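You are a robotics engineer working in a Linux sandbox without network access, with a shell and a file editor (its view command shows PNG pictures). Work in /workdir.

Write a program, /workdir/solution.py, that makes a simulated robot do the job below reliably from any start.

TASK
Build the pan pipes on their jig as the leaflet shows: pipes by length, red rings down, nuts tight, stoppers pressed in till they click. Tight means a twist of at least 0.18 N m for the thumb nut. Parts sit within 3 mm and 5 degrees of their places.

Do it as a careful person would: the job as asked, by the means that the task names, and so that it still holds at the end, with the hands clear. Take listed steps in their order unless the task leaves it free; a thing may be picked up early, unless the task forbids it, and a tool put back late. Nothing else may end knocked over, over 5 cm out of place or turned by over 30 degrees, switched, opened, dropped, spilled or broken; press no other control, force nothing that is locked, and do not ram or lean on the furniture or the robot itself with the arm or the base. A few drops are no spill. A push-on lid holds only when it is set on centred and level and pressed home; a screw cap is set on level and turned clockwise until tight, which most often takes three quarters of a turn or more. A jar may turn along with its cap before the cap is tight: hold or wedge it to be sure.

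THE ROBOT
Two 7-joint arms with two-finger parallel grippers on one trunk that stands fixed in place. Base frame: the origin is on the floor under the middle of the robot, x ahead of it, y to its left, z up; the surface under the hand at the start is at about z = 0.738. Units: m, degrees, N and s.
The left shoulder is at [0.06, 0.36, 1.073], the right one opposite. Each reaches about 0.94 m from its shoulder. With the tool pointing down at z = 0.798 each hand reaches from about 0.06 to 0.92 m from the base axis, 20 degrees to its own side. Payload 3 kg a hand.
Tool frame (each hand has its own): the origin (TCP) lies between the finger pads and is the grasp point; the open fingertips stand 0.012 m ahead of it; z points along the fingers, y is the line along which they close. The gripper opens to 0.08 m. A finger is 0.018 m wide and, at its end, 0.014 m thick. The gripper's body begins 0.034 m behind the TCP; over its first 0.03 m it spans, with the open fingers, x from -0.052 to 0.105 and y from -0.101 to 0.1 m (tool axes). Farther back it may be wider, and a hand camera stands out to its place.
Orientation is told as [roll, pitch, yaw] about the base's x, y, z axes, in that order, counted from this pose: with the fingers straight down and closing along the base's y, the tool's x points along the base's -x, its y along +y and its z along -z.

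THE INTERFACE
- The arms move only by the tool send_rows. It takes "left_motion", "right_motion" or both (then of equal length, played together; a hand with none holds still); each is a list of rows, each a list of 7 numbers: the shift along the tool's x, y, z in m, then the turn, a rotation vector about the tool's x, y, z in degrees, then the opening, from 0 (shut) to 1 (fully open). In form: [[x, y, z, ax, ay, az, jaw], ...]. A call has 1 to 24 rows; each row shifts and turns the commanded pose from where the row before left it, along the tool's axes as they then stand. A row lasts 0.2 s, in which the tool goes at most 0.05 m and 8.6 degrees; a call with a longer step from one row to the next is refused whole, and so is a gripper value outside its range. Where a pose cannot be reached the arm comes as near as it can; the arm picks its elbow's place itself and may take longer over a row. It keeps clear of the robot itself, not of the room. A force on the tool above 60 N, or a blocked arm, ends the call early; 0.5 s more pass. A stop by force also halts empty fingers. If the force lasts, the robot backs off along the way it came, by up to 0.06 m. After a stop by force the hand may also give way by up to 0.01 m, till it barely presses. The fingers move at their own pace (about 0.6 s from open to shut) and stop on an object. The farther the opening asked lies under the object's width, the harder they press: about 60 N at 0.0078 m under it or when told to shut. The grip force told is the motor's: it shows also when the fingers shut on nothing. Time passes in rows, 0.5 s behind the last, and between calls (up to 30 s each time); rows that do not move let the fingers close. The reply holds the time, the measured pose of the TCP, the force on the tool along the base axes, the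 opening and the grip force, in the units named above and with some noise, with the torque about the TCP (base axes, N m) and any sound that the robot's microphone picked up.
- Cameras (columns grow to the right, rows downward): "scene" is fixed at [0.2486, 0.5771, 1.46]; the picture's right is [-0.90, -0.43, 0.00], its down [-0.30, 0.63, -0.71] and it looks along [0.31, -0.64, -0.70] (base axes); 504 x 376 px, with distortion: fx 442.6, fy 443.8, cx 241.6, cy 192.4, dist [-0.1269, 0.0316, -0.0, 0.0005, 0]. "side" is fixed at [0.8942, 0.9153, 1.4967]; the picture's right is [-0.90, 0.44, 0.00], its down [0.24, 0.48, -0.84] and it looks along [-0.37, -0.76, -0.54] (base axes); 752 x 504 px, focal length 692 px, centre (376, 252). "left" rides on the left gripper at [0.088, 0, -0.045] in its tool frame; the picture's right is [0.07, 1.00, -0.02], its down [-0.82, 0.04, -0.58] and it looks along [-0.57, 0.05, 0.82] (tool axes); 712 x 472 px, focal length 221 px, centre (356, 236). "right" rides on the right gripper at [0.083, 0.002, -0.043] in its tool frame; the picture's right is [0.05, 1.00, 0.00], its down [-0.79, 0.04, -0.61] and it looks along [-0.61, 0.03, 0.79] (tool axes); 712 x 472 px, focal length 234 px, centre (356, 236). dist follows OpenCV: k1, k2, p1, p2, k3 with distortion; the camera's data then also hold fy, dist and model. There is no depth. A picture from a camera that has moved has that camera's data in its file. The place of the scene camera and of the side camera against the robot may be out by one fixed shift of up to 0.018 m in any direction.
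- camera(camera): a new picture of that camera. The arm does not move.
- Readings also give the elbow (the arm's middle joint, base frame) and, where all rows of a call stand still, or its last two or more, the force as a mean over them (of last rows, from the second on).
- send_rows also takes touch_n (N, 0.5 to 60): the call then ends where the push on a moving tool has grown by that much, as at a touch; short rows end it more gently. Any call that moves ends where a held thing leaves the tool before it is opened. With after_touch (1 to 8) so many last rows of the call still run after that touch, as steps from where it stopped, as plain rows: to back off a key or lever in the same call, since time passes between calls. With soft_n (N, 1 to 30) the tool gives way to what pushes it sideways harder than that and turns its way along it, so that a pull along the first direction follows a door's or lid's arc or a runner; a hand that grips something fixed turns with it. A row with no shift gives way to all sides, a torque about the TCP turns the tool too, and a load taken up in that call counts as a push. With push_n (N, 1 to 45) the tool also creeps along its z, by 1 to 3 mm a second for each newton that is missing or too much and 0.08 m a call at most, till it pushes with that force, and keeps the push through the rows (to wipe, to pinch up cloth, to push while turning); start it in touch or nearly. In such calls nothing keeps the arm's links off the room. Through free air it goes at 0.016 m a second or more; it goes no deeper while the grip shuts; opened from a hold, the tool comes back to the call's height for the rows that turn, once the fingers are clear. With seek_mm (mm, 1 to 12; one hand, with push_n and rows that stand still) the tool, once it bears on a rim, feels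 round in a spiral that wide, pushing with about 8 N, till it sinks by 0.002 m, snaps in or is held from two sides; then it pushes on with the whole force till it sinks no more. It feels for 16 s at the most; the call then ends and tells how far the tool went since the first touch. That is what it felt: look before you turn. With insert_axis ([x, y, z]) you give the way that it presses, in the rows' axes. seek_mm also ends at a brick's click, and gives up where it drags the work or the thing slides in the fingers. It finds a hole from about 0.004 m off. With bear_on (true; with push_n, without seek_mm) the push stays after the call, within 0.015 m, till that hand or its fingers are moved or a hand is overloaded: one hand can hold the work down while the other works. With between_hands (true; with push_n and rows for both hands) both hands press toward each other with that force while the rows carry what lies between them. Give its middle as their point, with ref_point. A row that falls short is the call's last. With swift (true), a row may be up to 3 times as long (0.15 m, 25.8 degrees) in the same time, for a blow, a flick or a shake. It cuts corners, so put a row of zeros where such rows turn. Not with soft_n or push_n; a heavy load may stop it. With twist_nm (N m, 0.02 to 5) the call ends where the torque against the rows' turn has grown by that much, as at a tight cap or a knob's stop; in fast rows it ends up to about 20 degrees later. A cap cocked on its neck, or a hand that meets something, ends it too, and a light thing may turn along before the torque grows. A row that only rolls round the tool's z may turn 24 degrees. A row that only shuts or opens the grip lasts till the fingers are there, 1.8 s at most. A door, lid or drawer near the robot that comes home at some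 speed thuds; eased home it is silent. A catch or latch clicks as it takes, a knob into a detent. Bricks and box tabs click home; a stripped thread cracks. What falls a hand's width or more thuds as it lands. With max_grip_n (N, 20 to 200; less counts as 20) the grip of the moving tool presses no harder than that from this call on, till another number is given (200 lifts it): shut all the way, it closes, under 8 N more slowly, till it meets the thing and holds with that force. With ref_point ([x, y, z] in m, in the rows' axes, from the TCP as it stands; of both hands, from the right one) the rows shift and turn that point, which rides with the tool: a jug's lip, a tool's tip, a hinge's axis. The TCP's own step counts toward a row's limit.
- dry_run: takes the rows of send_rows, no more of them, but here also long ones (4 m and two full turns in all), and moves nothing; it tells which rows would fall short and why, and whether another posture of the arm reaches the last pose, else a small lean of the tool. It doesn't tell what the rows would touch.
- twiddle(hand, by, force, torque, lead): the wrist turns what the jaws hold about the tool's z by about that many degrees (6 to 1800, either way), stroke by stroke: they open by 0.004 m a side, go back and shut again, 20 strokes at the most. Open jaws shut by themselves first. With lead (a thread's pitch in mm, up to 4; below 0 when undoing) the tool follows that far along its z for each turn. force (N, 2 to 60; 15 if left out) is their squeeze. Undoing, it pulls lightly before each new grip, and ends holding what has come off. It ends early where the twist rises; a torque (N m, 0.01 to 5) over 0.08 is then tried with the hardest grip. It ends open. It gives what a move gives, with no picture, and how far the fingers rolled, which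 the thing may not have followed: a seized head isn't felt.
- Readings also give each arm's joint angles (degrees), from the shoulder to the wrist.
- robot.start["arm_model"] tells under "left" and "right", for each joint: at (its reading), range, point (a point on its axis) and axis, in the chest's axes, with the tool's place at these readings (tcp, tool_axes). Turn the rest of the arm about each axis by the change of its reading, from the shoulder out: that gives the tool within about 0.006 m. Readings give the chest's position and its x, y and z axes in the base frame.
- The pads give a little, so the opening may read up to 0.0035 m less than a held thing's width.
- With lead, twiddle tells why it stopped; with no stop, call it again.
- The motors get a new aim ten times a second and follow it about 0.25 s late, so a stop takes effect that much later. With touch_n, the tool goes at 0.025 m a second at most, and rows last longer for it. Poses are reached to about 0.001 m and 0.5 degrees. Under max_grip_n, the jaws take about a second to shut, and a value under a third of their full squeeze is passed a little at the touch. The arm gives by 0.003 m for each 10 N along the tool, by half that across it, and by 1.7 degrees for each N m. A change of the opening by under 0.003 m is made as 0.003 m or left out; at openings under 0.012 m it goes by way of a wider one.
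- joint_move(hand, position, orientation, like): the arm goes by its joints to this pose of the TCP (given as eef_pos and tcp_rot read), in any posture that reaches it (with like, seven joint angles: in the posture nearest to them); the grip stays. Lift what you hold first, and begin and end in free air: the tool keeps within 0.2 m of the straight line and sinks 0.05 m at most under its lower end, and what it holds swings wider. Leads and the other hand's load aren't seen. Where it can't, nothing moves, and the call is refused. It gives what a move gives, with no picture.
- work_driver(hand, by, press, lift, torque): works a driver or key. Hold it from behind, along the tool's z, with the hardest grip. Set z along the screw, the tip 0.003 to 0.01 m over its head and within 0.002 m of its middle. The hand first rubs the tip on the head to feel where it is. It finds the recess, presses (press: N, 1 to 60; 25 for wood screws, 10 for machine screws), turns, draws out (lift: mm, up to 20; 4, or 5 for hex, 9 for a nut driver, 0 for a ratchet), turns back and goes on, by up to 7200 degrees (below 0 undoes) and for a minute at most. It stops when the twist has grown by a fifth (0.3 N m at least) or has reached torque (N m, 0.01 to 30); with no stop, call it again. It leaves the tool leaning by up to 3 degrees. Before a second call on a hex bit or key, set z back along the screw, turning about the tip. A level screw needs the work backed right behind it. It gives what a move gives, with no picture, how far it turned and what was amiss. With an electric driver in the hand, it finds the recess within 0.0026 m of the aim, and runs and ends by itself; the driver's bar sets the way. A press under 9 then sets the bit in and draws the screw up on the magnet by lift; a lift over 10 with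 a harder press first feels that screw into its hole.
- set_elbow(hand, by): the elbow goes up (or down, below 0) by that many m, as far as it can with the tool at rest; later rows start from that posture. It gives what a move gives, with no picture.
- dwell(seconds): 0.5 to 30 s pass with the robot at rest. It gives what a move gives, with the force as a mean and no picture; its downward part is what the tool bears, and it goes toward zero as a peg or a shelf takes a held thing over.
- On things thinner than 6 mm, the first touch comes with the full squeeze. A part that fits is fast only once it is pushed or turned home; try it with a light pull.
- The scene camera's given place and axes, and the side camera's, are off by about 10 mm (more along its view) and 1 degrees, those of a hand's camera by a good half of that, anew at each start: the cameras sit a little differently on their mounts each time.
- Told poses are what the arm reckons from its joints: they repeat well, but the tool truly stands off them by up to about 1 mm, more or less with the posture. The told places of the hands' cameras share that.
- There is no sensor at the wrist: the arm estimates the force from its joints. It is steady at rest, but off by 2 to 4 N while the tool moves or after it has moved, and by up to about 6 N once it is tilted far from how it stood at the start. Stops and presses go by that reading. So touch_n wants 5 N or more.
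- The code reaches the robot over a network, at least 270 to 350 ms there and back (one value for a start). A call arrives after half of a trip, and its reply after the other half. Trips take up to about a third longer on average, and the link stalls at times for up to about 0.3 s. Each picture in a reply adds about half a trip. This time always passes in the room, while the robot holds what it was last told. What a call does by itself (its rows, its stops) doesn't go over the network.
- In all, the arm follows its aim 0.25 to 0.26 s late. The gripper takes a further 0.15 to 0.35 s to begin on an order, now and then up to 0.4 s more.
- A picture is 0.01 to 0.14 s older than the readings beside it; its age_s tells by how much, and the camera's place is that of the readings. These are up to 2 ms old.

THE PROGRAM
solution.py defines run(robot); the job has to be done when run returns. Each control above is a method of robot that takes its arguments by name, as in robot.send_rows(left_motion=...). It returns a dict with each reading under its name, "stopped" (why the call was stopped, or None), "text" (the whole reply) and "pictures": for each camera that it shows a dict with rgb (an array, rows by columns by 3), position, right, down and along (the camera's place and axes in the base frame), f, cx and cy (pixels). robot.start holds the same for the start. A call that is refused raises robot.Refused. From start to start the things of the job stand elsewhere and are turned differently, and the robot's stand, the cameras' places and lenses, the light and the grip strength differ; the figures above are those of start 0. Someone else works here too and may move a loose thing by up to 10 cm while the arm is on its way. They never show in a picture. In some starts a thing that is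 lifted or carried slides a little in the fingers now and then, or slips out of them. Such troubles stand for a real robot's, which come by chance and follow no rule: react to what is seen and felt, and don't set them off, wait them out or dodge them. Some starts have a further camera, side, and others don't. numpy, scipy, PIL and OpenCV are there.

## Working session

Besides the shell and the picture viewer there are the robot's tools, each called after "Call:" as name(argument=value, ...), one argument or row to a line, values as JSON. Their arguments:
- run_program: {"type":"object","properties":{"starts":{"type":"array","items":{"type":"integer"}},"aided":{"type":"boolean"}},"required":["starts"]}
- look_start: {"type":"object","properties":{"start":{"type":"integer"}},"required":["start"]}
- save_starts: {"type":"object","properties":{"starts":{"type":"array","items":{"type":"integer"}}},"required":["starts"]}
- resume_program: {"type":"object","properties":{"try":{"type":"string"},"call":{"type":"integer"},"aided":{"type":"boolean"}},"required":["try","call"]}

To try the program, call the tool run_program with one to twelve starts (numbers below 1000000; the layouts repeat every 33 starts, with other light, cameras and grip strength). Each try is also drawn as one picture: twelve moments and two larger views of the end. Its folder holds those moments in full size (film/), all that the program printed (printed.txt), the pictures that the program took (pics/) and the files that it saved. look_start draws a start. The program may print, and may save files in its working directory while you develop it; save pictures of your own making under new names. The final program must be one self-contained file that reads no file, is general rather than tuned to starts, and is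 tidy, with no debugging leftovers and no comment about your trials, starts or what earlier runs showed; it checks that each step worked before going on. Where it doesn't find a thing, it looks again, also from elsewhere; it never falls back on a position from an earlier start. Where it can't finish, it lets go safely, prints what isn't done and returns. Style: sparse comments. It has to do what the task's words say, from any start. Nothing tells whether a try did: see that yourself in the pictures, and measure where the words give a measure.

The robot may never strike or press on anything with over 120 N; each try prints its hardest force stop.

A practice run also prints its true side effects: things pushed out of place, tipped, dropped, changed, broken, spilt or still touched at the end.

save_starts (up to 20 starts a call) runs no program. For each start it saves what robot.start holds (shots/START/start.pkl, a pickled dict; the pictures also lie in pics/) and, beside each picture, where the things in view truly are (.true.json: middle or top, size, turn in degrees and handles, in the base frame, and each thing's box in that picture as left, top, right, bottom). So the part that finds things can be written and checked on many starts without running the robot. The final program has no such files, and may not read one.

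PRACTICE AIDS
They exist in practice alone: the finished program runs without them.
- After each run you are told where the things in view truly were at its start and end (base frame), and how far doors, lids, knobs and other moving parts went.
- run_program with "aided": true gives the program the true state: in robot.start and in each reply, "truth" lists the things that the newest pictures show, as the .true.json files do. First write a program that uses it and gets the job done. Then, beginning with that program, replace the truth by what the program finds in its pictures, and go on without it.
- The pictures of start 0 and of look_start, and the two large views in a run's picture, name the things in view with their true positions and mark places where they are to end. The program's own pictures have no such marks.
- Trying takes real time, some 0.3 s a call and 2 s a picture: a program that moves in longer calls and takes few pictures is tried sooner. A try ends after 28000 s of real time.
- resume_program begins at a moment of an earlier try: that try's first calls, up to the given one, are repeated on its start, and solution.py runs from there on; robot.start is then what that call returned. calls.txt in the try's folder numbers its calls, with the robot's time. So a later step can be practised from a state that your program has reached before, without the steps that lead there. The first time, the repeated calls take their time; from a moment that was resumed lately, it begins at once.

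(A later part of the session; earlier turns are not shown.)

View /tmp/m.png

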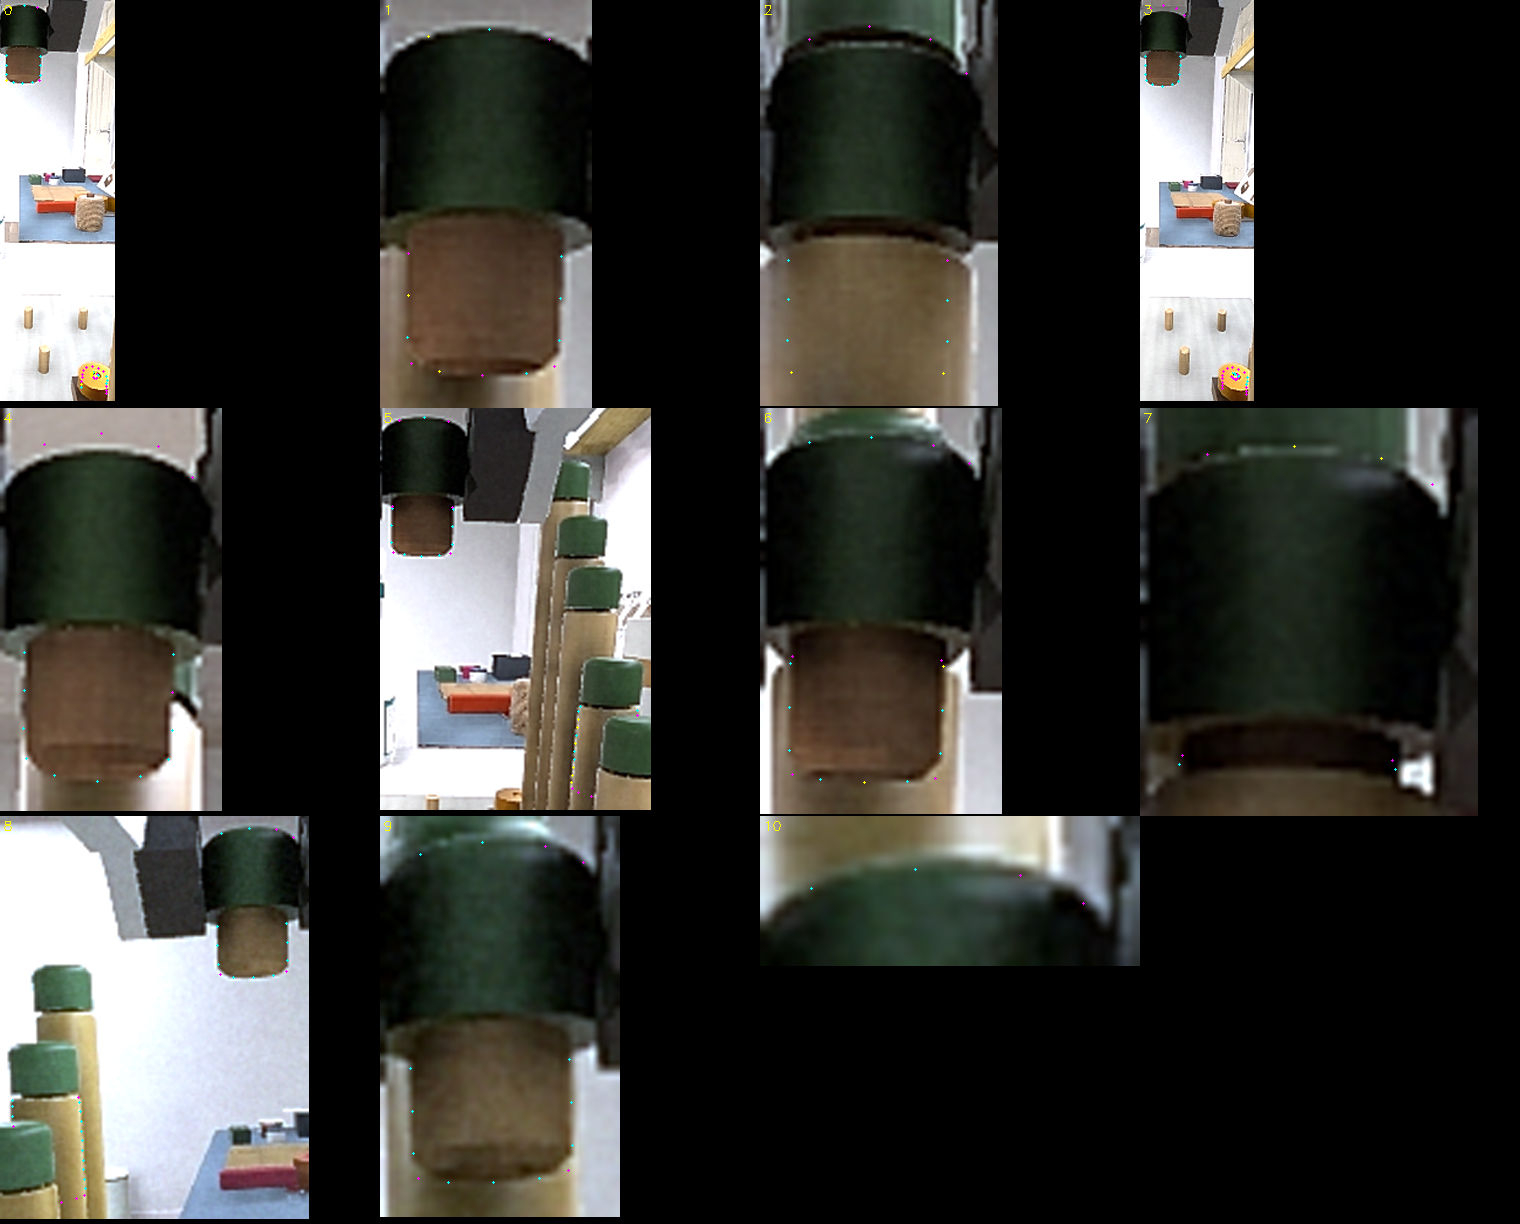

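```bash
cd /workdir/src && wc -l *.py && cat a_geom.py d_arm.py e_plan.py
```

```text
  209 a_geom.py
  245 b_vision.py
  216 c_bench.py
  156 d_arm.py
  222 e_plan.py
  375 f_job.py
   93 z_debug.py
 1516 total
"""Builds the pan pipes on their jig, guided by the two hand cameras. Lengths in mm, angles in degrees."""
import itertools
from collections import namedtuple
from functools import cached_property, lru_cache, partial

import cv2
import numpy as np
from scipy.optimize import least_squares
from scipy.spatial.transform import Rotation

norm, inv = np.linalg.norm, np.linalg.inv
UP = np.array([0., 0., 1.])
WOOD, GREEN, RED, DULL = range(4)

# Nominal sizes; the kit's scale is measured.
BAND_THICK, POST_X, POST_TOP, COLLAR_TOP = 11.7, 130.5, 55.5, 33.4
JIG_TOP, POCKET_FLOOR, POCKET_TOP = 20.7, 31.8, 38.9
NUT_HEIGHT, PIPE_RADIUS, SHANK, STOPPER_HEIGHT = 12.4, 8.3, 9.9, 22.3
HOLES_X = 23.05 * (3.5 - np.arange(8))
RINGS_X = 48. * (3.5 - np.arange(8))
PIPES = {f'pipe {i + 1}': 202.1 * k for i, k in enumerate((1, 8 / 9, 4 / 5, 2 / 3, 3 / 5, 1 / 2, 4 / 9, 2 / 5))}
KIT = {'post band': 1, 'plain band': 1, 'nut': 2, **dict.fromkeys(PIPES, 1), 'stopper': 8}


def box(x, y, z, colour=WOOD):
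    return [*((a + b) / 2 for a, b in (x, y, z)), *(abs(a - b) / 2 for a, b in (x, y, z)), False, colour, 0]


def rod(x, y, radius, z, colour=WOOD, flare=0.):
    return [x, y, sum(z) / 2, radius, radius, (z[1] - z[0]) / 2, True, colour, flare]


def make_shapes():
    """Solids (centre, half sizes, round, colour, flare at the foot) and hole mouths (x, y, z, radius) of each kind of thing."""
    band = [box((-144.8, 144.8), (-14.3, 14.3), (0, BAND_THICK), DULL)]
    holes = [(x, 0, BAND_THICK, 8.95) for x in HOLES_X]
    jig, posts, pegs = [box((-158.7, 158.7), (-38, 38), (6, JIG_TOP))], [], []
    for s in (1, -1):
        jig += [box((113.2 * s, 157 * s), (-26.7, 26.7), (JIG_TOP, POCKET_FLOOR)),
                box((145.3 * s, 157 * s), (-26.7, 26.7), (POCKET_FLOOR, POCKET_TOP))]
        jig += [box((113.2 * s, 145.3 * s), (15 * t, 26.7 * t), (POCKET_FLOOR, POCKET_TOP)) for t in (1, -1)]
        posts += [rod(POST_X * s, 0, 5.75, (BAND_THICK, COLLAR_TOP)), rod(POST_X * s, 0, 2.8, (COLLAR_TOP, POST_TOP))]
        pegs += [rod(x * s, y, 4.5, (0, 26)) for x, y in ((237, -78), (237, -154), (314, -66), (314, -138))]
        pegs += [box((x * s - 5, x * s + 5), (55, 95), (0, 7.6)) for x in (60, 270)]
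    shapes = {
        'rings': ([rod(x, 0, 12.5, (0, 10.2)) for x in RINGS_X], [(x, 0, 10.2, 6.2) for x in RINGS_X]),
        'pegs': (pegs, []),
        'jig': (jig, []),
        'post band': (band + posts, holes),
        'plain band': (band, holes + [(x, 0, BAND_THICK, 3.15) for x in (POST_X, -POST_X)]),
        'nut': ([rod(0, 0, 11.9, (3.7, NUT_HEIGHT))], [(0, 0, NUT_HEIGHT, 2.5)]),
        'stopper': ([rod(0, 0, 5.85, (.6, SHANK)), rod(0, 0, 7.6, (SHANK, 21.4), GREEN, .6)], []),
    }
    for name, length in PIPES.items():
        shapes[name] = ([rod(0, 0, PIPE_RADIUS, (2, 8.7), RED), rod(0, 0, PIPE_RADIUS, (8.7, length))],
                        [(0, 0, length, 6.45)])
    return {kind: (np.array(solids, float), holes) for kind, (solids, holes) in shapes.items()}


SHAPES = make_shapes()


def twist(step):
    T = np.eye(4)
    T[:3, :3], T[:3, 3] = cv2.Rodrigues(np.radians(step[3:6]))[0], step[:3]
    return T


def pose(at=(0, 0, 0), yaw=0., pitch=0., roll=0.):
    return twist([*at, 0, 0, yaw]) @ twist([0, 0, 0, 0, pitch, 0]) @ twist([0, 0, 0, roll, 0, 0])


def apply(T, points):
    return np.asarray(points, float) @ T[:3, :3].T + T[:3, 3]


def apart(a, b, shift, turn):
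    step = inv(a) @ b
    return norm(step[:3, 3]) > shift or np.trace(step) < 2 + 2 * np.cos(np.radians(turn))


def unit(v):
    return v / (norm(v, axis=-1, keepdims=True) + 1e-12)


def heading(v):
    return np.degrees(np.arctan2(v[1], v[0]))


def wrap(angle):
    return (angle + 180) % 360 - 180


def around(radians):
    return np.stack([np.cos(radians), np.sin(radians), np.zeros_like(radians)], -1)


def spaced(n):
    return (np.arange(n) + .5) / n * 2 - 1


@lru_cache
def surface_points(kind):
    points = []
    for *values, round_, _, _ in SHAPES[kind][0]:
        centre, half = np.reshape(values, (2, 3))
        x, y, z = (np.linspace(-h, h, int(h / 3) + 2) for h in half)
        if round_:
            rim = np.vstack([around(spaced(14) * np.pi) * half[0], np.zeros(3)])
            points += [centre + rim + h * UP for h in z]
        else:
            points.append(centre + list(itertools.product(x, y, z[-1:])))
    return np.vstack(points)


class Thing:
    """A rigid body of boxes and upright cylinders. Its z points up once it is built in, from its lowest face."""

    def __init__(self, kind, T, scale=1., shape=None):
        self.kind, self.T, self.scale = kind, T, scale
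        self.solids, self.holes = shape or SHAPES[kind]
        self.height = (self.solids[:, 2] + self.solids[:, 5]).max()
        self.radius = norm(np.abs(self.solids[:, :3] - UP * self.height / 2) + self.solids[:, 3:6], axis=1).max() * scale

    def world(self, points):
        return apply(self.T, np.multiply(points, self.scale))

    def local(self, points):
        return (points - self.T[:3, 3]) @ self.T[:3, :3] / self.scale

    @property
    def middle(self):
        return self.world([0, 0, self.height / 2])

    def cloud(self, swell=1.):
        return self.world(surface_points(self.kind) * [swell, swell, 1])

    def extents(self, carrier):
        """The lower and upper corners of boxes round the solids, with the thing riding on the carrier pose."""
        T = carrier @ self.T
        centres, halves = apply(T, self.solids[:, :3] * self.scale), self.solids[:, 3:6] @ np.abs(T[:3, :3].T) * self.scale
        return centres - halves, centres + halves

    def distance(self, points):
        offset = np.abs(self.local(points)[:, None] - self.solids[:, :3])
        radial = norm(offset[..., :2], axis=2) - self.solids[:, 3]
        offset -= self.solids[:, 3:6]
        round_ = self.solids[:, 6] > 0
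        offset[:, round_, 0], offset[:, round_, 1] = radial[:, round_], -np.inf
        return (norm(np.maximum(offset, 0), axis=2) + np.minimum(offset.max(2), 0)).min(1) * self.scale

    def hides(self, eye, points, margin):
        eye = self.local(eye)
        rays = (self.local(points) - eye)[:, None] + 1e-9
        centre, half = self.solids[:, :3] - eye, self.solids[:, 3:6] + margin
        near, far = (centre - half * np.sign(rays)) / rays, (centre + half * np.sign(rays)) / rays
        a, b = (rays[..., :2] ** 2).sum(2), (rays[..., :2] * centre[:, :2]).sum(2)
        root = np.sqrt(np.maximum(b * b - a * ((centre[:, :2] ** 2).sum(1) - half[:, 0] ** 2), 0))
        round_ = self.solids[:, 6] > 0
        near[:, round_, :2], far[:, round_, :2] = ((b - root) / a)[:, round_, None], ((b + root) / a)[:, round_, None]
        near = near.max(2)
        return ((near < far.min(2)) & (near > 0) & (near < 1)).any(1)

    def outline(self, eye):
        """Points on the edges seen from eye, with the step along the edge, the outward way and the inner colour."""
        e, parts = self.local(eye), []

        def line(middle, half, outward, colour):
            n = int(np.clip(norm(half) / 1.2, 2, 16))
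            parts.append(np.hstack([middle + spaced(n)[:, None] * half,
                                    np.tile([*half * 2 / n, *outward, colour], (n, 1))]))

        def arc(centre, radius, middle, span, sign, colour):
            n = int(np.clip(radius * span * 2, 6, 28) if sign < 0 else np.clip(radius * span / 2, 5, 16))
            out = around(middle + spaced(n) * span)
            parts.append(np.hstack([centre + out * radius, np.cross(UP, out) * radius * span * 2 / n, out * sign,
                                    np.full((n, 1), colour)]))

        for *values, round_, colour, flare in self.solids:
            centre, half = np.reshape(values, (2, 3))
            to, axes = e - centre, np.diag(half)
            if round_:
                facing, span = np.arctan2(to[1], to[0]), np.arccos(min(half[0] / norm(to[:2]), .999))
                for s in (1, -1):
                    out = around(facing + s * span)
                    line(centre + out * (half[0] + flare / 2), axes[2] - out * flare / 2, out, colour)
                    rim = (facing + np.pi, np.pi - span) if to[2] * s > half[2] else (facing, span)
                    arc(centre + s * axes[2], half[0] + flare * (s < 0), *rim, 1, colour)
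            else:
                for (i, j, k), s in itertools.product(itertools.permutations(range(3)), (1, -1)):
                    if abs(to[i]) > half[i] and not (to[j] * s > half[j] and j > i):
                        line(centre + np.sign(to[i]) * axes[i] + s * axes[j], axes[k], unit(s * axes[j]), colour)
        for *centre, radius in self.holes:
            if e[2] > centre[2]:
                arc(centre + .12 * UP, radius, 0, np.pi, -1, DULL if 'band' in self.kind else WOOD)
        rows, R = np.vstack(parts), self.T[:3, :3]
        points, along, outward = self.world(rows[:, :3]), rows[:, 3:6] @ R.T, rows[:, 6:9] @ R.T
        keep = (self.distance(points + .4 * outward) > .1) & ~self.hides(eye, points, -.15)
        return points[keep], along[keep], outward[keep], rows[keep, 9].astype(int)


def hand_thing(T, gap):
    solids = [box((-21, 21), (-102, 102), (-112, -34)), box((-53, -21), (-18, 18), (-112, -47)),
              box((70, 118), (-26, 26), (-90, -44)), box((21, 95), (-22, 22), (-130, -72)),
              rod(0, 0, 48, (-290, -112))]
    for s in (1, -1):
        for half, inner, outer, z in ((9, 0, 14.5, (-8, 12.3)), (10, 4, 21, (-20, -8)), (11, 9, 27, (-34, -20))):
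            solids.append(box((-half, half), (s * (gap / 2 + inner), s * (gap / 2 + outer)), z))
    return Thing('hand', T, shape=(np.array(solids, float), []))
DOWNWARD = np.diag([-1., 1., -1., 1.])


class Trouble(Exception):
    """A step did not go as planned."""


def tool(at, yaw=0., pitch=0., roll=0.):
    """Tool pose; at yaw 0 the camera is on the robot's side, and a positive pitch raises it."""
    return pose(at, yaw, pitch, roll) @ DOWNWARD


def angles(T):
    return Rotation.from_matrix((T @ DOWNWARD)[:3, :3]).as_euler('ZYX', degrees=True)


def shifted(T, shift):
    return pose(shift) @ T


def at_level(T, z):
    return shifted(T, UP * (z - T[2, 3]))


def between(a, b, step=45., turn=8.2, long_way=False):
    """Evenly spaced tool poses from a (left out) to b."""
    start, change = angles(a), wrap(angles(b) - angles(a))
    change[0] -= long_way * np.copysign(360, change[0])
    shift = b[:3, 3] - a[:3, 3]
    n = int(max(norm(shift) / step, norm(change) / turn)) + 1
    return [tool(a[:3, 3] + shift * i / n, *(start + change * i / n)) for i in range(1, n + 1)]


def through(*poses):
    return [T for a, b in zip(poses, poses[1:]) for T in between(a, b)]


def parking(rings, arm):
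    x, y, z = rings.world([400 * arm.sign, 170, 350])
    return tool([np.clip(x, 390, 450), np.clip(y * arm.sign, 250, 480) * arm.sign, z])


class Arm:
    def __init__(self, robot, side):
        self.robot, self.side, self.sign = robot, side, 1 if side == 'left' else -1
        self.shoulder = np.array([60., 360. * self.sign, 1073.])
        self.camera, self.reply = Camera(), robot.start
        self.aim, self.opening = self.T, self.gap
        self.load, self.grasp, self.snapped = None, None, False

    def read(self, name):
        return np.array(self.reply[f'{self.side}_{name}'], float)

    @property
    def T(self):
        return tool(self.read('eef_pos') * 1000, *self.read('tcp_rot')[::-1])

    @property
    def gap(self):
        return float(self.read('finger_gap')) * 1000

    def posture(self, poses):
        """For each tool pose, with the elbow up: how far it is inside the arm's limits, the wrist and its hinge."""
        poses = np.reshape(poses, (-1, 4, 4))
        x, z = poses[:, :3, 0], poses[:, :3, 2]
        flange = poses[:, :3, 3] - 207 * z - self.shoulder
        forearm = unit(unit(flange * [1, 1, 0]) - UP)
        for _ in range(7):
            offset = unit(forearm - z * (forearm * z).sum(1, keepdims=True))
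            wrist = flange - 88 * offset
            span, out = norm(wrist, axis=1), unit(wrist * [1, 1, 0])
            bend = np.arccos(np.clip((span ** 2 + 392.8 ** 2 - 326.6 ** 2) / (2 * 392.8 * span), -1, 1))
            rise = np.maximum(np.arcsin(wrist[:, 2] / span) - bend - np.radians(12.1), -1.5)[:, None]
            forearm = out * np.cos(rise) + UP * np.sin(rise)
        hinge = unit(np.cross(forearm, z))
        fifth = np.degrees(np.arccos(np.clip((hinge * np.cross(UP, out)).sum(1), -1, 1)))
        sixth = np.degrees(np.arccos(np.clip((forearm * z).sum(1), -1, 1)))
        seventh = heading([-(offset * x).sum(1), (np.cross(offset, x) * z).sum(1)])
        slack = np.min([(709 - span) / 2, (span - 280) / 2, 105 - fifth, 145 - sixth,
                        154 - np.abs(wrap(seventh + 45 * self.sign))], 0)
        return slack, wrist + self.shoulder, hinge

    def within_reach(self, T):
        """The pose, drawn toward the shoulder as far as the arm's length needs."""
        while norm(self.posture(T)[1] - self.shoulder) > 695:
            T = shifted(T, unit((self.shoulder - T[:3, 3]) * [1, 1, 0]) * 4)
        return T

    def send(self, poses, opening=None, rest=0, **options):
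        """Runs through the poses, a row each, and tells whether the call was stopped."""
        self.opening = self.opening if opening is None else opening
        poses = [self.aim, *poses]
        poses += poses[-1:] * rest
        rows = []
        for a, b in zip(poses, poses[1:]):
            step = inv(a) @ b
            turn = Rotation.from_matrix(step[:3, :3]).as_rotvec(degrees=True)
            rows.append(np.round([*step[:3, 3] / 1000, *turn, min(self.opening / 80, 1)], 7).tolist())
        self.aim = poses[-1]
        for i in range(0, len(rows), 24):
            self.reply = self.robot.send_rows(**{f'{self.side}_motion': rows[i:i + 24]}, **options)
            self.snapped |= any(sound in str(self.reply.get('heard')) for sound in ('snap', 'click'))
            if self.reply['stopped']:
                self.aim = self.T
                break
        if self.load:
            self.load.T = self.T @ self.grasp
            if self.gap < 8:
                raise Trouble(f'the {self.load.kind} slipped out of the fingers')
        return bool(self.reply['stopped'])

    def follow(self, poses, opening=None, rest=1, tolerance=25.):
        if self.send(poses, opening, rest):
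            raise Trouble(f'the {self.side} arm was stopped: {self.reply["stopped"]}')
        if apart(self.aim, self.T, 3, 2):
            self.aim = self.T
        if apart(poses[-1], self.T, tolerance, tolerance / 2):
            raise Trouble(f'the {self.side} arm fell short')

    def move(self, goal, step=45., opening=None, rest=1):
        self.follow(between(self.aim, goal, step), opening, rest)

    def settle(self, goal, tolerance=.3):
< truncated 5 characters >   """Moves to a near goal and takes out what the joints' friction leaves."""
        for _ in range(3):
            if np.abs(apply(self.T, 100 * np.eye(4, 3)) - apply(goal, 100 * np.eye(4, 3))).max() < tolerance:
                break
            self.follow(between(self.aim, self.aim @ inv(self.T) @ goal, 10), tolerance=4)

    def rise(self, height):
        self.move(shifted(self.aim, UP * height), 8, rest=0)

    def descend(self, goal, beyond=0.):
        """Goes down to the goal's level, or that far beyond, unless it touches something; tells how far above it ends."""
        for force in (6, 8):
            start = self.T[2, 3]
            depth, marks = start - goal[2, 3] + beyond, [0.]
            while marks[-1] < depth:
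                marks.append(min(marks[-1] + (4 if 5 < marks[-1] < depth - 8 else 1.4), depth))
            if not self.send([shifted(self.aim, -UP * mark) for mark in marks[1:]], touch_n=force):
                break
            if self.T[2, 3] - goal[2, 3] < 2:
                break
        return self.T[2, 3] - goal[2, 3]

    def roll(self, angle, step, **options):
        """Turns the tool clockwise about its own z and tells whether it was stopped."""
        count = int(abs(angle) / step) + 1
        return self.send([self.aim @ pose(yaw=angle * (i + 1) / count) for i in range(count)], **options)

    def jaws(self, opening, rest=0, **options):
        self.send([], opening, rest + 1, **options)

    def look(self):
        picture = self.robot.camera(camera=self.side)['pictures'][self.side]
        return View(picture, self.camera, hand_thing(self.T, self.gap))
# hold: the tool's pose on the thing; builds: whether the thing can be built in when it is held so.
Style = namedtuple('Style', 'cost hold width builds')
Move = namedtuple('Move', 'cost arm thing hold width opening goal rest')
ALL_ROUND = np.array([pose(yaw=yaw) for yaw in range(0, 360, 15)])


@lru_cache
def styles(kind, scale, standing):
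    """The ways to take a thing in that stance, best first."""
    name, top, found = family(kind), Thing(kind, np.eye(4)).height * scale, []
    if name == 'band':
        for x, z in itertools.product((0, 23, -23, 46, -46), (8, 10.5, 13.6)):
            found.append(Style(abs(x) / 8 + z / 2 - 4, tool([x, 0, z]), 28.6 * scale, True))
    elif name == 'nut':
        found.append(Style(0, tool([0, 0, 14.3]), 24.6 * scale, True))
    elif name == 'pipe' and standing:
        for (pitch, cost), depth in itertools.product(((0, 0), (-18, 2), (35, 8)), (15, 5)):
            found.append(Style(cost + 5 - depth / 3, tool([0, 0, top - depth], 0, pitch), 16.8 * scale, True))
    elif name == 'pipe':
        for depth in (14, 22):
            found.append(Style(0, tool([-8, 0, top - depth], 0, -45), 16.8 * scale, False))
        for share, yaw in itertools.product((.5, .35, .65), (0, 180)):
            found.append(Style(abs(share - .5) * 20, pose(pitch=-90) @ tool([top * share, 0, 5.6], yaw), 16.8 * scale, False))
    elif standing > 0:
        for pitch in (0, -15):
            found.append(Style(-pitch / 2, tool([0, 0, 10.2 * scale + 13.4 - pitch / 9], 0, pitch), 16.6 * scale, True))
    elif standing < 0:
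        found.append(Style(0, pose(pitch=180) @ tool([0, 0, 16 - STOPPER_HEIGHT * scale], 0, -20), 16.6 * scale, False))
    else:
        for pitch in (-48, -43):
            found.append(Style(0, tool([-8, 0, SHANK * scale + 9], 0, pitch), 16.6 * scale, True))
        for yaw, x, z, pitch in itertools.product(range(0, 360, 15), (0, -3, 3, -6, 6), (5.2, 14.4), (0, -12, -23)):
            level = pose(pitch=-93) @ pose([14 * scale, 0, 0], yaw)
            across = apply(inv(level), surface_points(kind) * scale)[:, 1]
            cost = abs(x) + 3 * (z - 5.2) - pitch / 5 + abs(wrap(2 * yaw)) / 60 + abs(wrap(4 * yaw)) / 25
            hold = level @ tool([x, (across.max() + across.min()) / 2, z - pitch / 9], 0, pitch)
            found.append(Style(cost, hold, np.ptp(across) + 1.2, False))
    return sorted(found, key=lambda style: style.cost)


def cheapest(options):
    return min(filter(None, options), key=lambda option: option[0], default=None)


class Room:
    """The obstacles for one arm, as points."""

    def __init__(self, bench, arm, parked, ignore=()):
        self.bench, self.arm, self.laden = bench, arm, arm.load and arm.load not in ignore
        clouds = [thing.cloud(1.8 if thing.kind in PIPES and thing in bench.loose and stance(thing) else 1)
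                  for thing in bench.things if thing not in [*ignore, arm.load]]
        edge = [(x, y, 0) for x in range(-400, 401, 6) for y in (113, 107, 101, 95, 80, 60)]
        other_hand = parked[:3, 3] + list(itertools.product(range(-100, 101, 25), range(-100, 101, 25),
                                                            range(-240, 121, 60)))
        self.points = np.vstack(clouds + [bench.rings.world(edge), other_hand])
        heights = range(0, 241, 20)
        self.bounds = bench.rings.world([(x, -255, z) for x in range(-480, 481, 20) for z in heights]
                                        + [(x, y, z) for x in (480, -480) for y in range(-255, 150, 20) for z in heights])

    def gaps(self, poses, opening, points):
        """For each pose in turn, how far the hand, its load and the wrist stay from the points, up to 20."""
        bodies = [hand_thing(np.eye(4), opening)]
        if self.laden:
            bodies.append(Thing(self.arm.load.kind, self.arm.grasp, self.arm.load.scale))
        for T, _, wrist, hinge in zip(poses, *self.arm.posture(poses)):
            offsets = points[points[:, 2] > wrist[2] - 150] - wrist
            found = [norm(offsets - np.outer(np.clip(offsets @ hinge, -70, 70), hinge), axis=1) - 60, [20]]
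            for body in bodies:
                low, high = body.extents(T)
                near = points[((points > low.min(0) - 20) & (points < high.max(0) + 20)).all(1)]
                near = near[((near[:, None] > low - 20) & (near[:, None] < high + 20)).all(2).any(1)]
                found.append(body.distance(apply(inv(T), near)))
            yield np.concatenate(found).min()

    def costs(self, poses, opening):
        """How tight each pose is for the hand and the arm; infinite where it cannot be taken."""
        hand, slack = hand_thing(np.eye(4), opening), self.arm.posture(poses)[0]
        fair = (slack > 0) & [hand.extents(T)[0][:, 2].min() > self.bench.ground(T[:3, 3]) - 1 for T in poses]
        costs = np.full(len(poses), np.inf)
        if fair.any():
            gaps, bounds = (np.array(list(self.gaps(poses[fair], opening, p))) for p in (self.points, self.bounds))
            costs[fair] = (np.where(gaps > .3, 20 / (1 + np.abs(gaps)), np.inf) + 2 * np.maximum(10 - bounds, 0)
                           + 30 / (2 + slack[fair]))
        return costs

    def route(self, goal, opening):
        """Up, across and down, as low and as straight as the obstacles and the arm allow."""
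        start, arm = self.arm.aim, self.arm
        side = np.cross(UP, unit(goal[:3, 3] - start[:3, 3] + [1e-3, 0, 0]))
        at_goal = next(self.gaps([goal], opening, self.points))
        rises = *range(0, 261, 20), -30, -60, -90, -120
        for margin, bend, rise, long_way in itertools.product((15, 8), (0, 70, -70, 140, -140), rises, (False, True)):
            high = max(start[2, 3], goal[2, 3]) + rise
            a, b = (at_level(T, max(high, T[2, 3])) for T in (start, goal))
            across = [a] + between(a, b, 14 if bend else 30, 4 if bend else 8.2, long_way)
            across = [shifted(T, unit(side) * bend * np.sin(share))
                      for T, share in zip(across, np.linspace(0, np.pi, len(across)))]
            places = np.array(across)[:, :3, 3]
            needs = np.minimum(margin, at_goal - 1 + .3 * norm(places - b[:3, 3], axis=1))
            if (arm.posture(across)[0].min() > -3 and norm(np.diff(places, axis=0), axis=1).max() < 49
                    and all(gap > need for gap, need in zip(self.gaps(across, opening, self.points), needs))):
                up = between(start, a, 30) + [a] if high > start[2, 3] + 1 else []
                down = [b] + between(b, goal, 25) if high > goal[2, 3] + 1 else [goal]
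                return up + across[1:-1] + between(across[-2], b, 12) + down
        raise Trouble(f'no free way for the {arm.side} arm')


class Planner:
    def __init__(self, bench, arms):
        self.bench, self.arms = bench, arms
        self.random, self.whim, self.chosen = np.random.default_rng(0), 0., {}

    def partner(self, arm):
        return next(other for other in self.arms if other is not arm)

    def room(self, arm, *ignore):
        return Room(self.bench, arm, parking(self.bench.rings, self.partner(arm)), ignore)

    def choose(self, room, poses, opening, stride=np.inf):
        """The cheapest of the poses that close level and point down, with its cost; after a failure the choice varies."""
        poses = poses[(np.abs(poses[:, 2, 1]) < .06) & (poses[:, 2, 2] < -.6)]
        if not len(poses):
            return None
        turns = np.abs(wrap(heading(poses[:, :2, 1].T) - heading(room.arm.aim[:3, 1])))
        costs = (room.costs(poses, opening) + turns / 90 + 3 * np.abs(poses[:, 2, 0])
                 + norm(poses[:, :3, 3] - room.arm.aim[:3, 3], axis=1) / stride + self.whim * self.random.random(len(poses)))
        return (costs.min(), poses[costs.argmin()]) if np.isfinite(costs.min()) else None

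    def recall(self, room, poses, opening):
        key = room.arm, poses.tobytes(), opening
        if key not in self.chosen:
            self.chosen[key] = self.choose(room, poses, opening)
        return self.chosen[key]

    def sweep(self, arm, at, *ignore):
        """The yaw from which the hand can turn farthest clockwise about that point, and how far."""
        room, yaws = self.room(arm, *self.bench.built, *ignore), np.arange(0, 360, 10)
        poses = np.array([tool(at, yaw) for yaw in yaws])
        free = (arm.posture(poses)[0] > 0) & (np.array(list(room.gaps(poses, 34, room.points))) > 3)
        runs = [np.argmin([*np.roll(free[::-1], i + 1), False]) * 10 - 10 for i in range(len(yaws))]
        stroke = min(max(runs) // 30 * 30, 210)
        return yaws[np.argmax(runs)] - (max(runs) - stroke) / 2, stroke

    def picks(self, room, poses, width):
        for extra, cost in ((3.5, 8), (6, 3), (12, 0)):
            best = self.recall(room, poses, width + extra)
            if not best:
                return
            yield best[0] + cost, best[1], width + extra

    def carry(self, things, target, building, ignore=()):
        """The best way for one arm to take one of the things to the target pose."""
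        best = None
        for thing, arm in itertools.product(things, self.arms):
            room = self.room(arm, thing, *ignore)
            turns = ALL_ROUND[::12] if family(thing.kind) == 'band' else ALL_ROUND
            for style in styles(thing.kind, thing.scale, stance(thing)):
                if best and best.cost < style.cost + 4:
                    break
                holds = turns @ style.hold
                pick = (style.builds or not building) and cheapest(self.picks(room, thing.T @ holds, style.width))
                goal = pick and self.recall(room, target @ holds, style.width + 5)
                if goal and building and thing.kind == 'nut':
                    yaw, stroke = self.sweep(arm, goal[1][:3, 3], *ignore)
                    goal = stroke >= 60 and (900 / stroke, tool(goal[1][:3, 3], yaw))
                if goal:
                    cost = style.cost + pick[0] + goal[0] + self.whim * self.random.random()
                    move = Move(cost, arm, thing, inv(thing.T) @ pick[1], style.width, pick[2], goal[1],
                                None if building else target)
                    best = cheapest([best, move])
        return best

    def rests(self, thing, flat):
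        """Copies of the thing on free spots of the mat, lying or standing."""
        bench = self.bench
        if family(thing.kind) == 'band':
            poses = [pose([x, y, 7.6]) for x in (0, -60, 60, -165, 165) for y in (75, 65, 85)]
        else:
            poses = [pose([x, y, 8.1 * flat], yaw, flat * (93 if thing.kind == 'stopper' else 90))
                     @ pose(-UP * flat * thing.height / 2)
                     for x in (0, -110, 110, -165, 165, -220, 220) for y in (45, 65)
                     for yaw in (range(0, 360, 30) if flat else [0])]
        others = np.vstack([other.cloud() for other in bench.things if other is not thing or thing.radius < 30])
        others = others[others[:, 2] > bench.mat + (9 if family(thing.kind) == 'band' else 0)]
        rests = [bench.make(thing.kind, bench.rings.T @ T) for T in poses]
        return [rest for rest in rests
                if rest.distance(others[norm(others - rest.middle, axis=1) < rest.radius + 20]).min(initial=20) > 16]

    def detour(self, things, seat, ignore):
        """A move that puts one of the things, which all lie alike, down where it can be taken anew and built in."""
        thing = things[0]
        onward = [move for rest in self.rests(thing, thing.kind == 'stopper' and stance(thing) < 1)
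                  if (move := self.carry([rest], seat, True, [thing, *ignore]))]
        onward.sort(key=lambda move: move.cost)
        tipped = pose([-8.5, 0, 6], pitch=22) @ pose(-6 * UP) if stance(thing) < 0 else np.eye(4)
        for later in onward[:12]:
            if move := self.carry(things, later.thing.T @ tipped, False):
                return move._replace(rest=later.thing.T)
        if onward and thing.kind in PIPES and not stance(thing):
            for rest in self.rests(thing, True):
                if self.carry([rest], onward[0].thing.T, False, [thing]) and (move := self.carry(things, rest.T, False)):
                    return move

    def clearing(self, things, seat):
        """A move that takes a loose pipe out of the way to the things or their seat."""
        def nearness(other):
            return norm((np.array([seat[:3, 3]] + [thing.middle for thing in things]) - other.middle)[:, :2], axis=1).min()

        pipes = [t for t in self.bench.loose if t.kind in PIPES and t not in things and nearness(t) < 140]
        for pipe in sorted(pipes, key=lambda t: (not self.carry(things, seat, True, [t]), nearness(t))):
            for rest in self.rests(pipe, not stance(pipe)):
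                if nearness(rest) > 150 and (move := self.carry([pipe], rest.T, False)):
                    return move

    def plan(self, kind, seat, *ignore):
        self.chosen.clear()
        things = [thing for thing in self.bench.loose if thing.kind == kind]
        best = self.carry(things, seat, True, ignore)
        for _, alike in itertools.groupby(sorted(things, key=stance), stance):
            if not best or best.cost > 30:
                best = cheapest([best, self.detour(list(alike), seat, ignore)])
        return best or self.clearing(things, seat)
```

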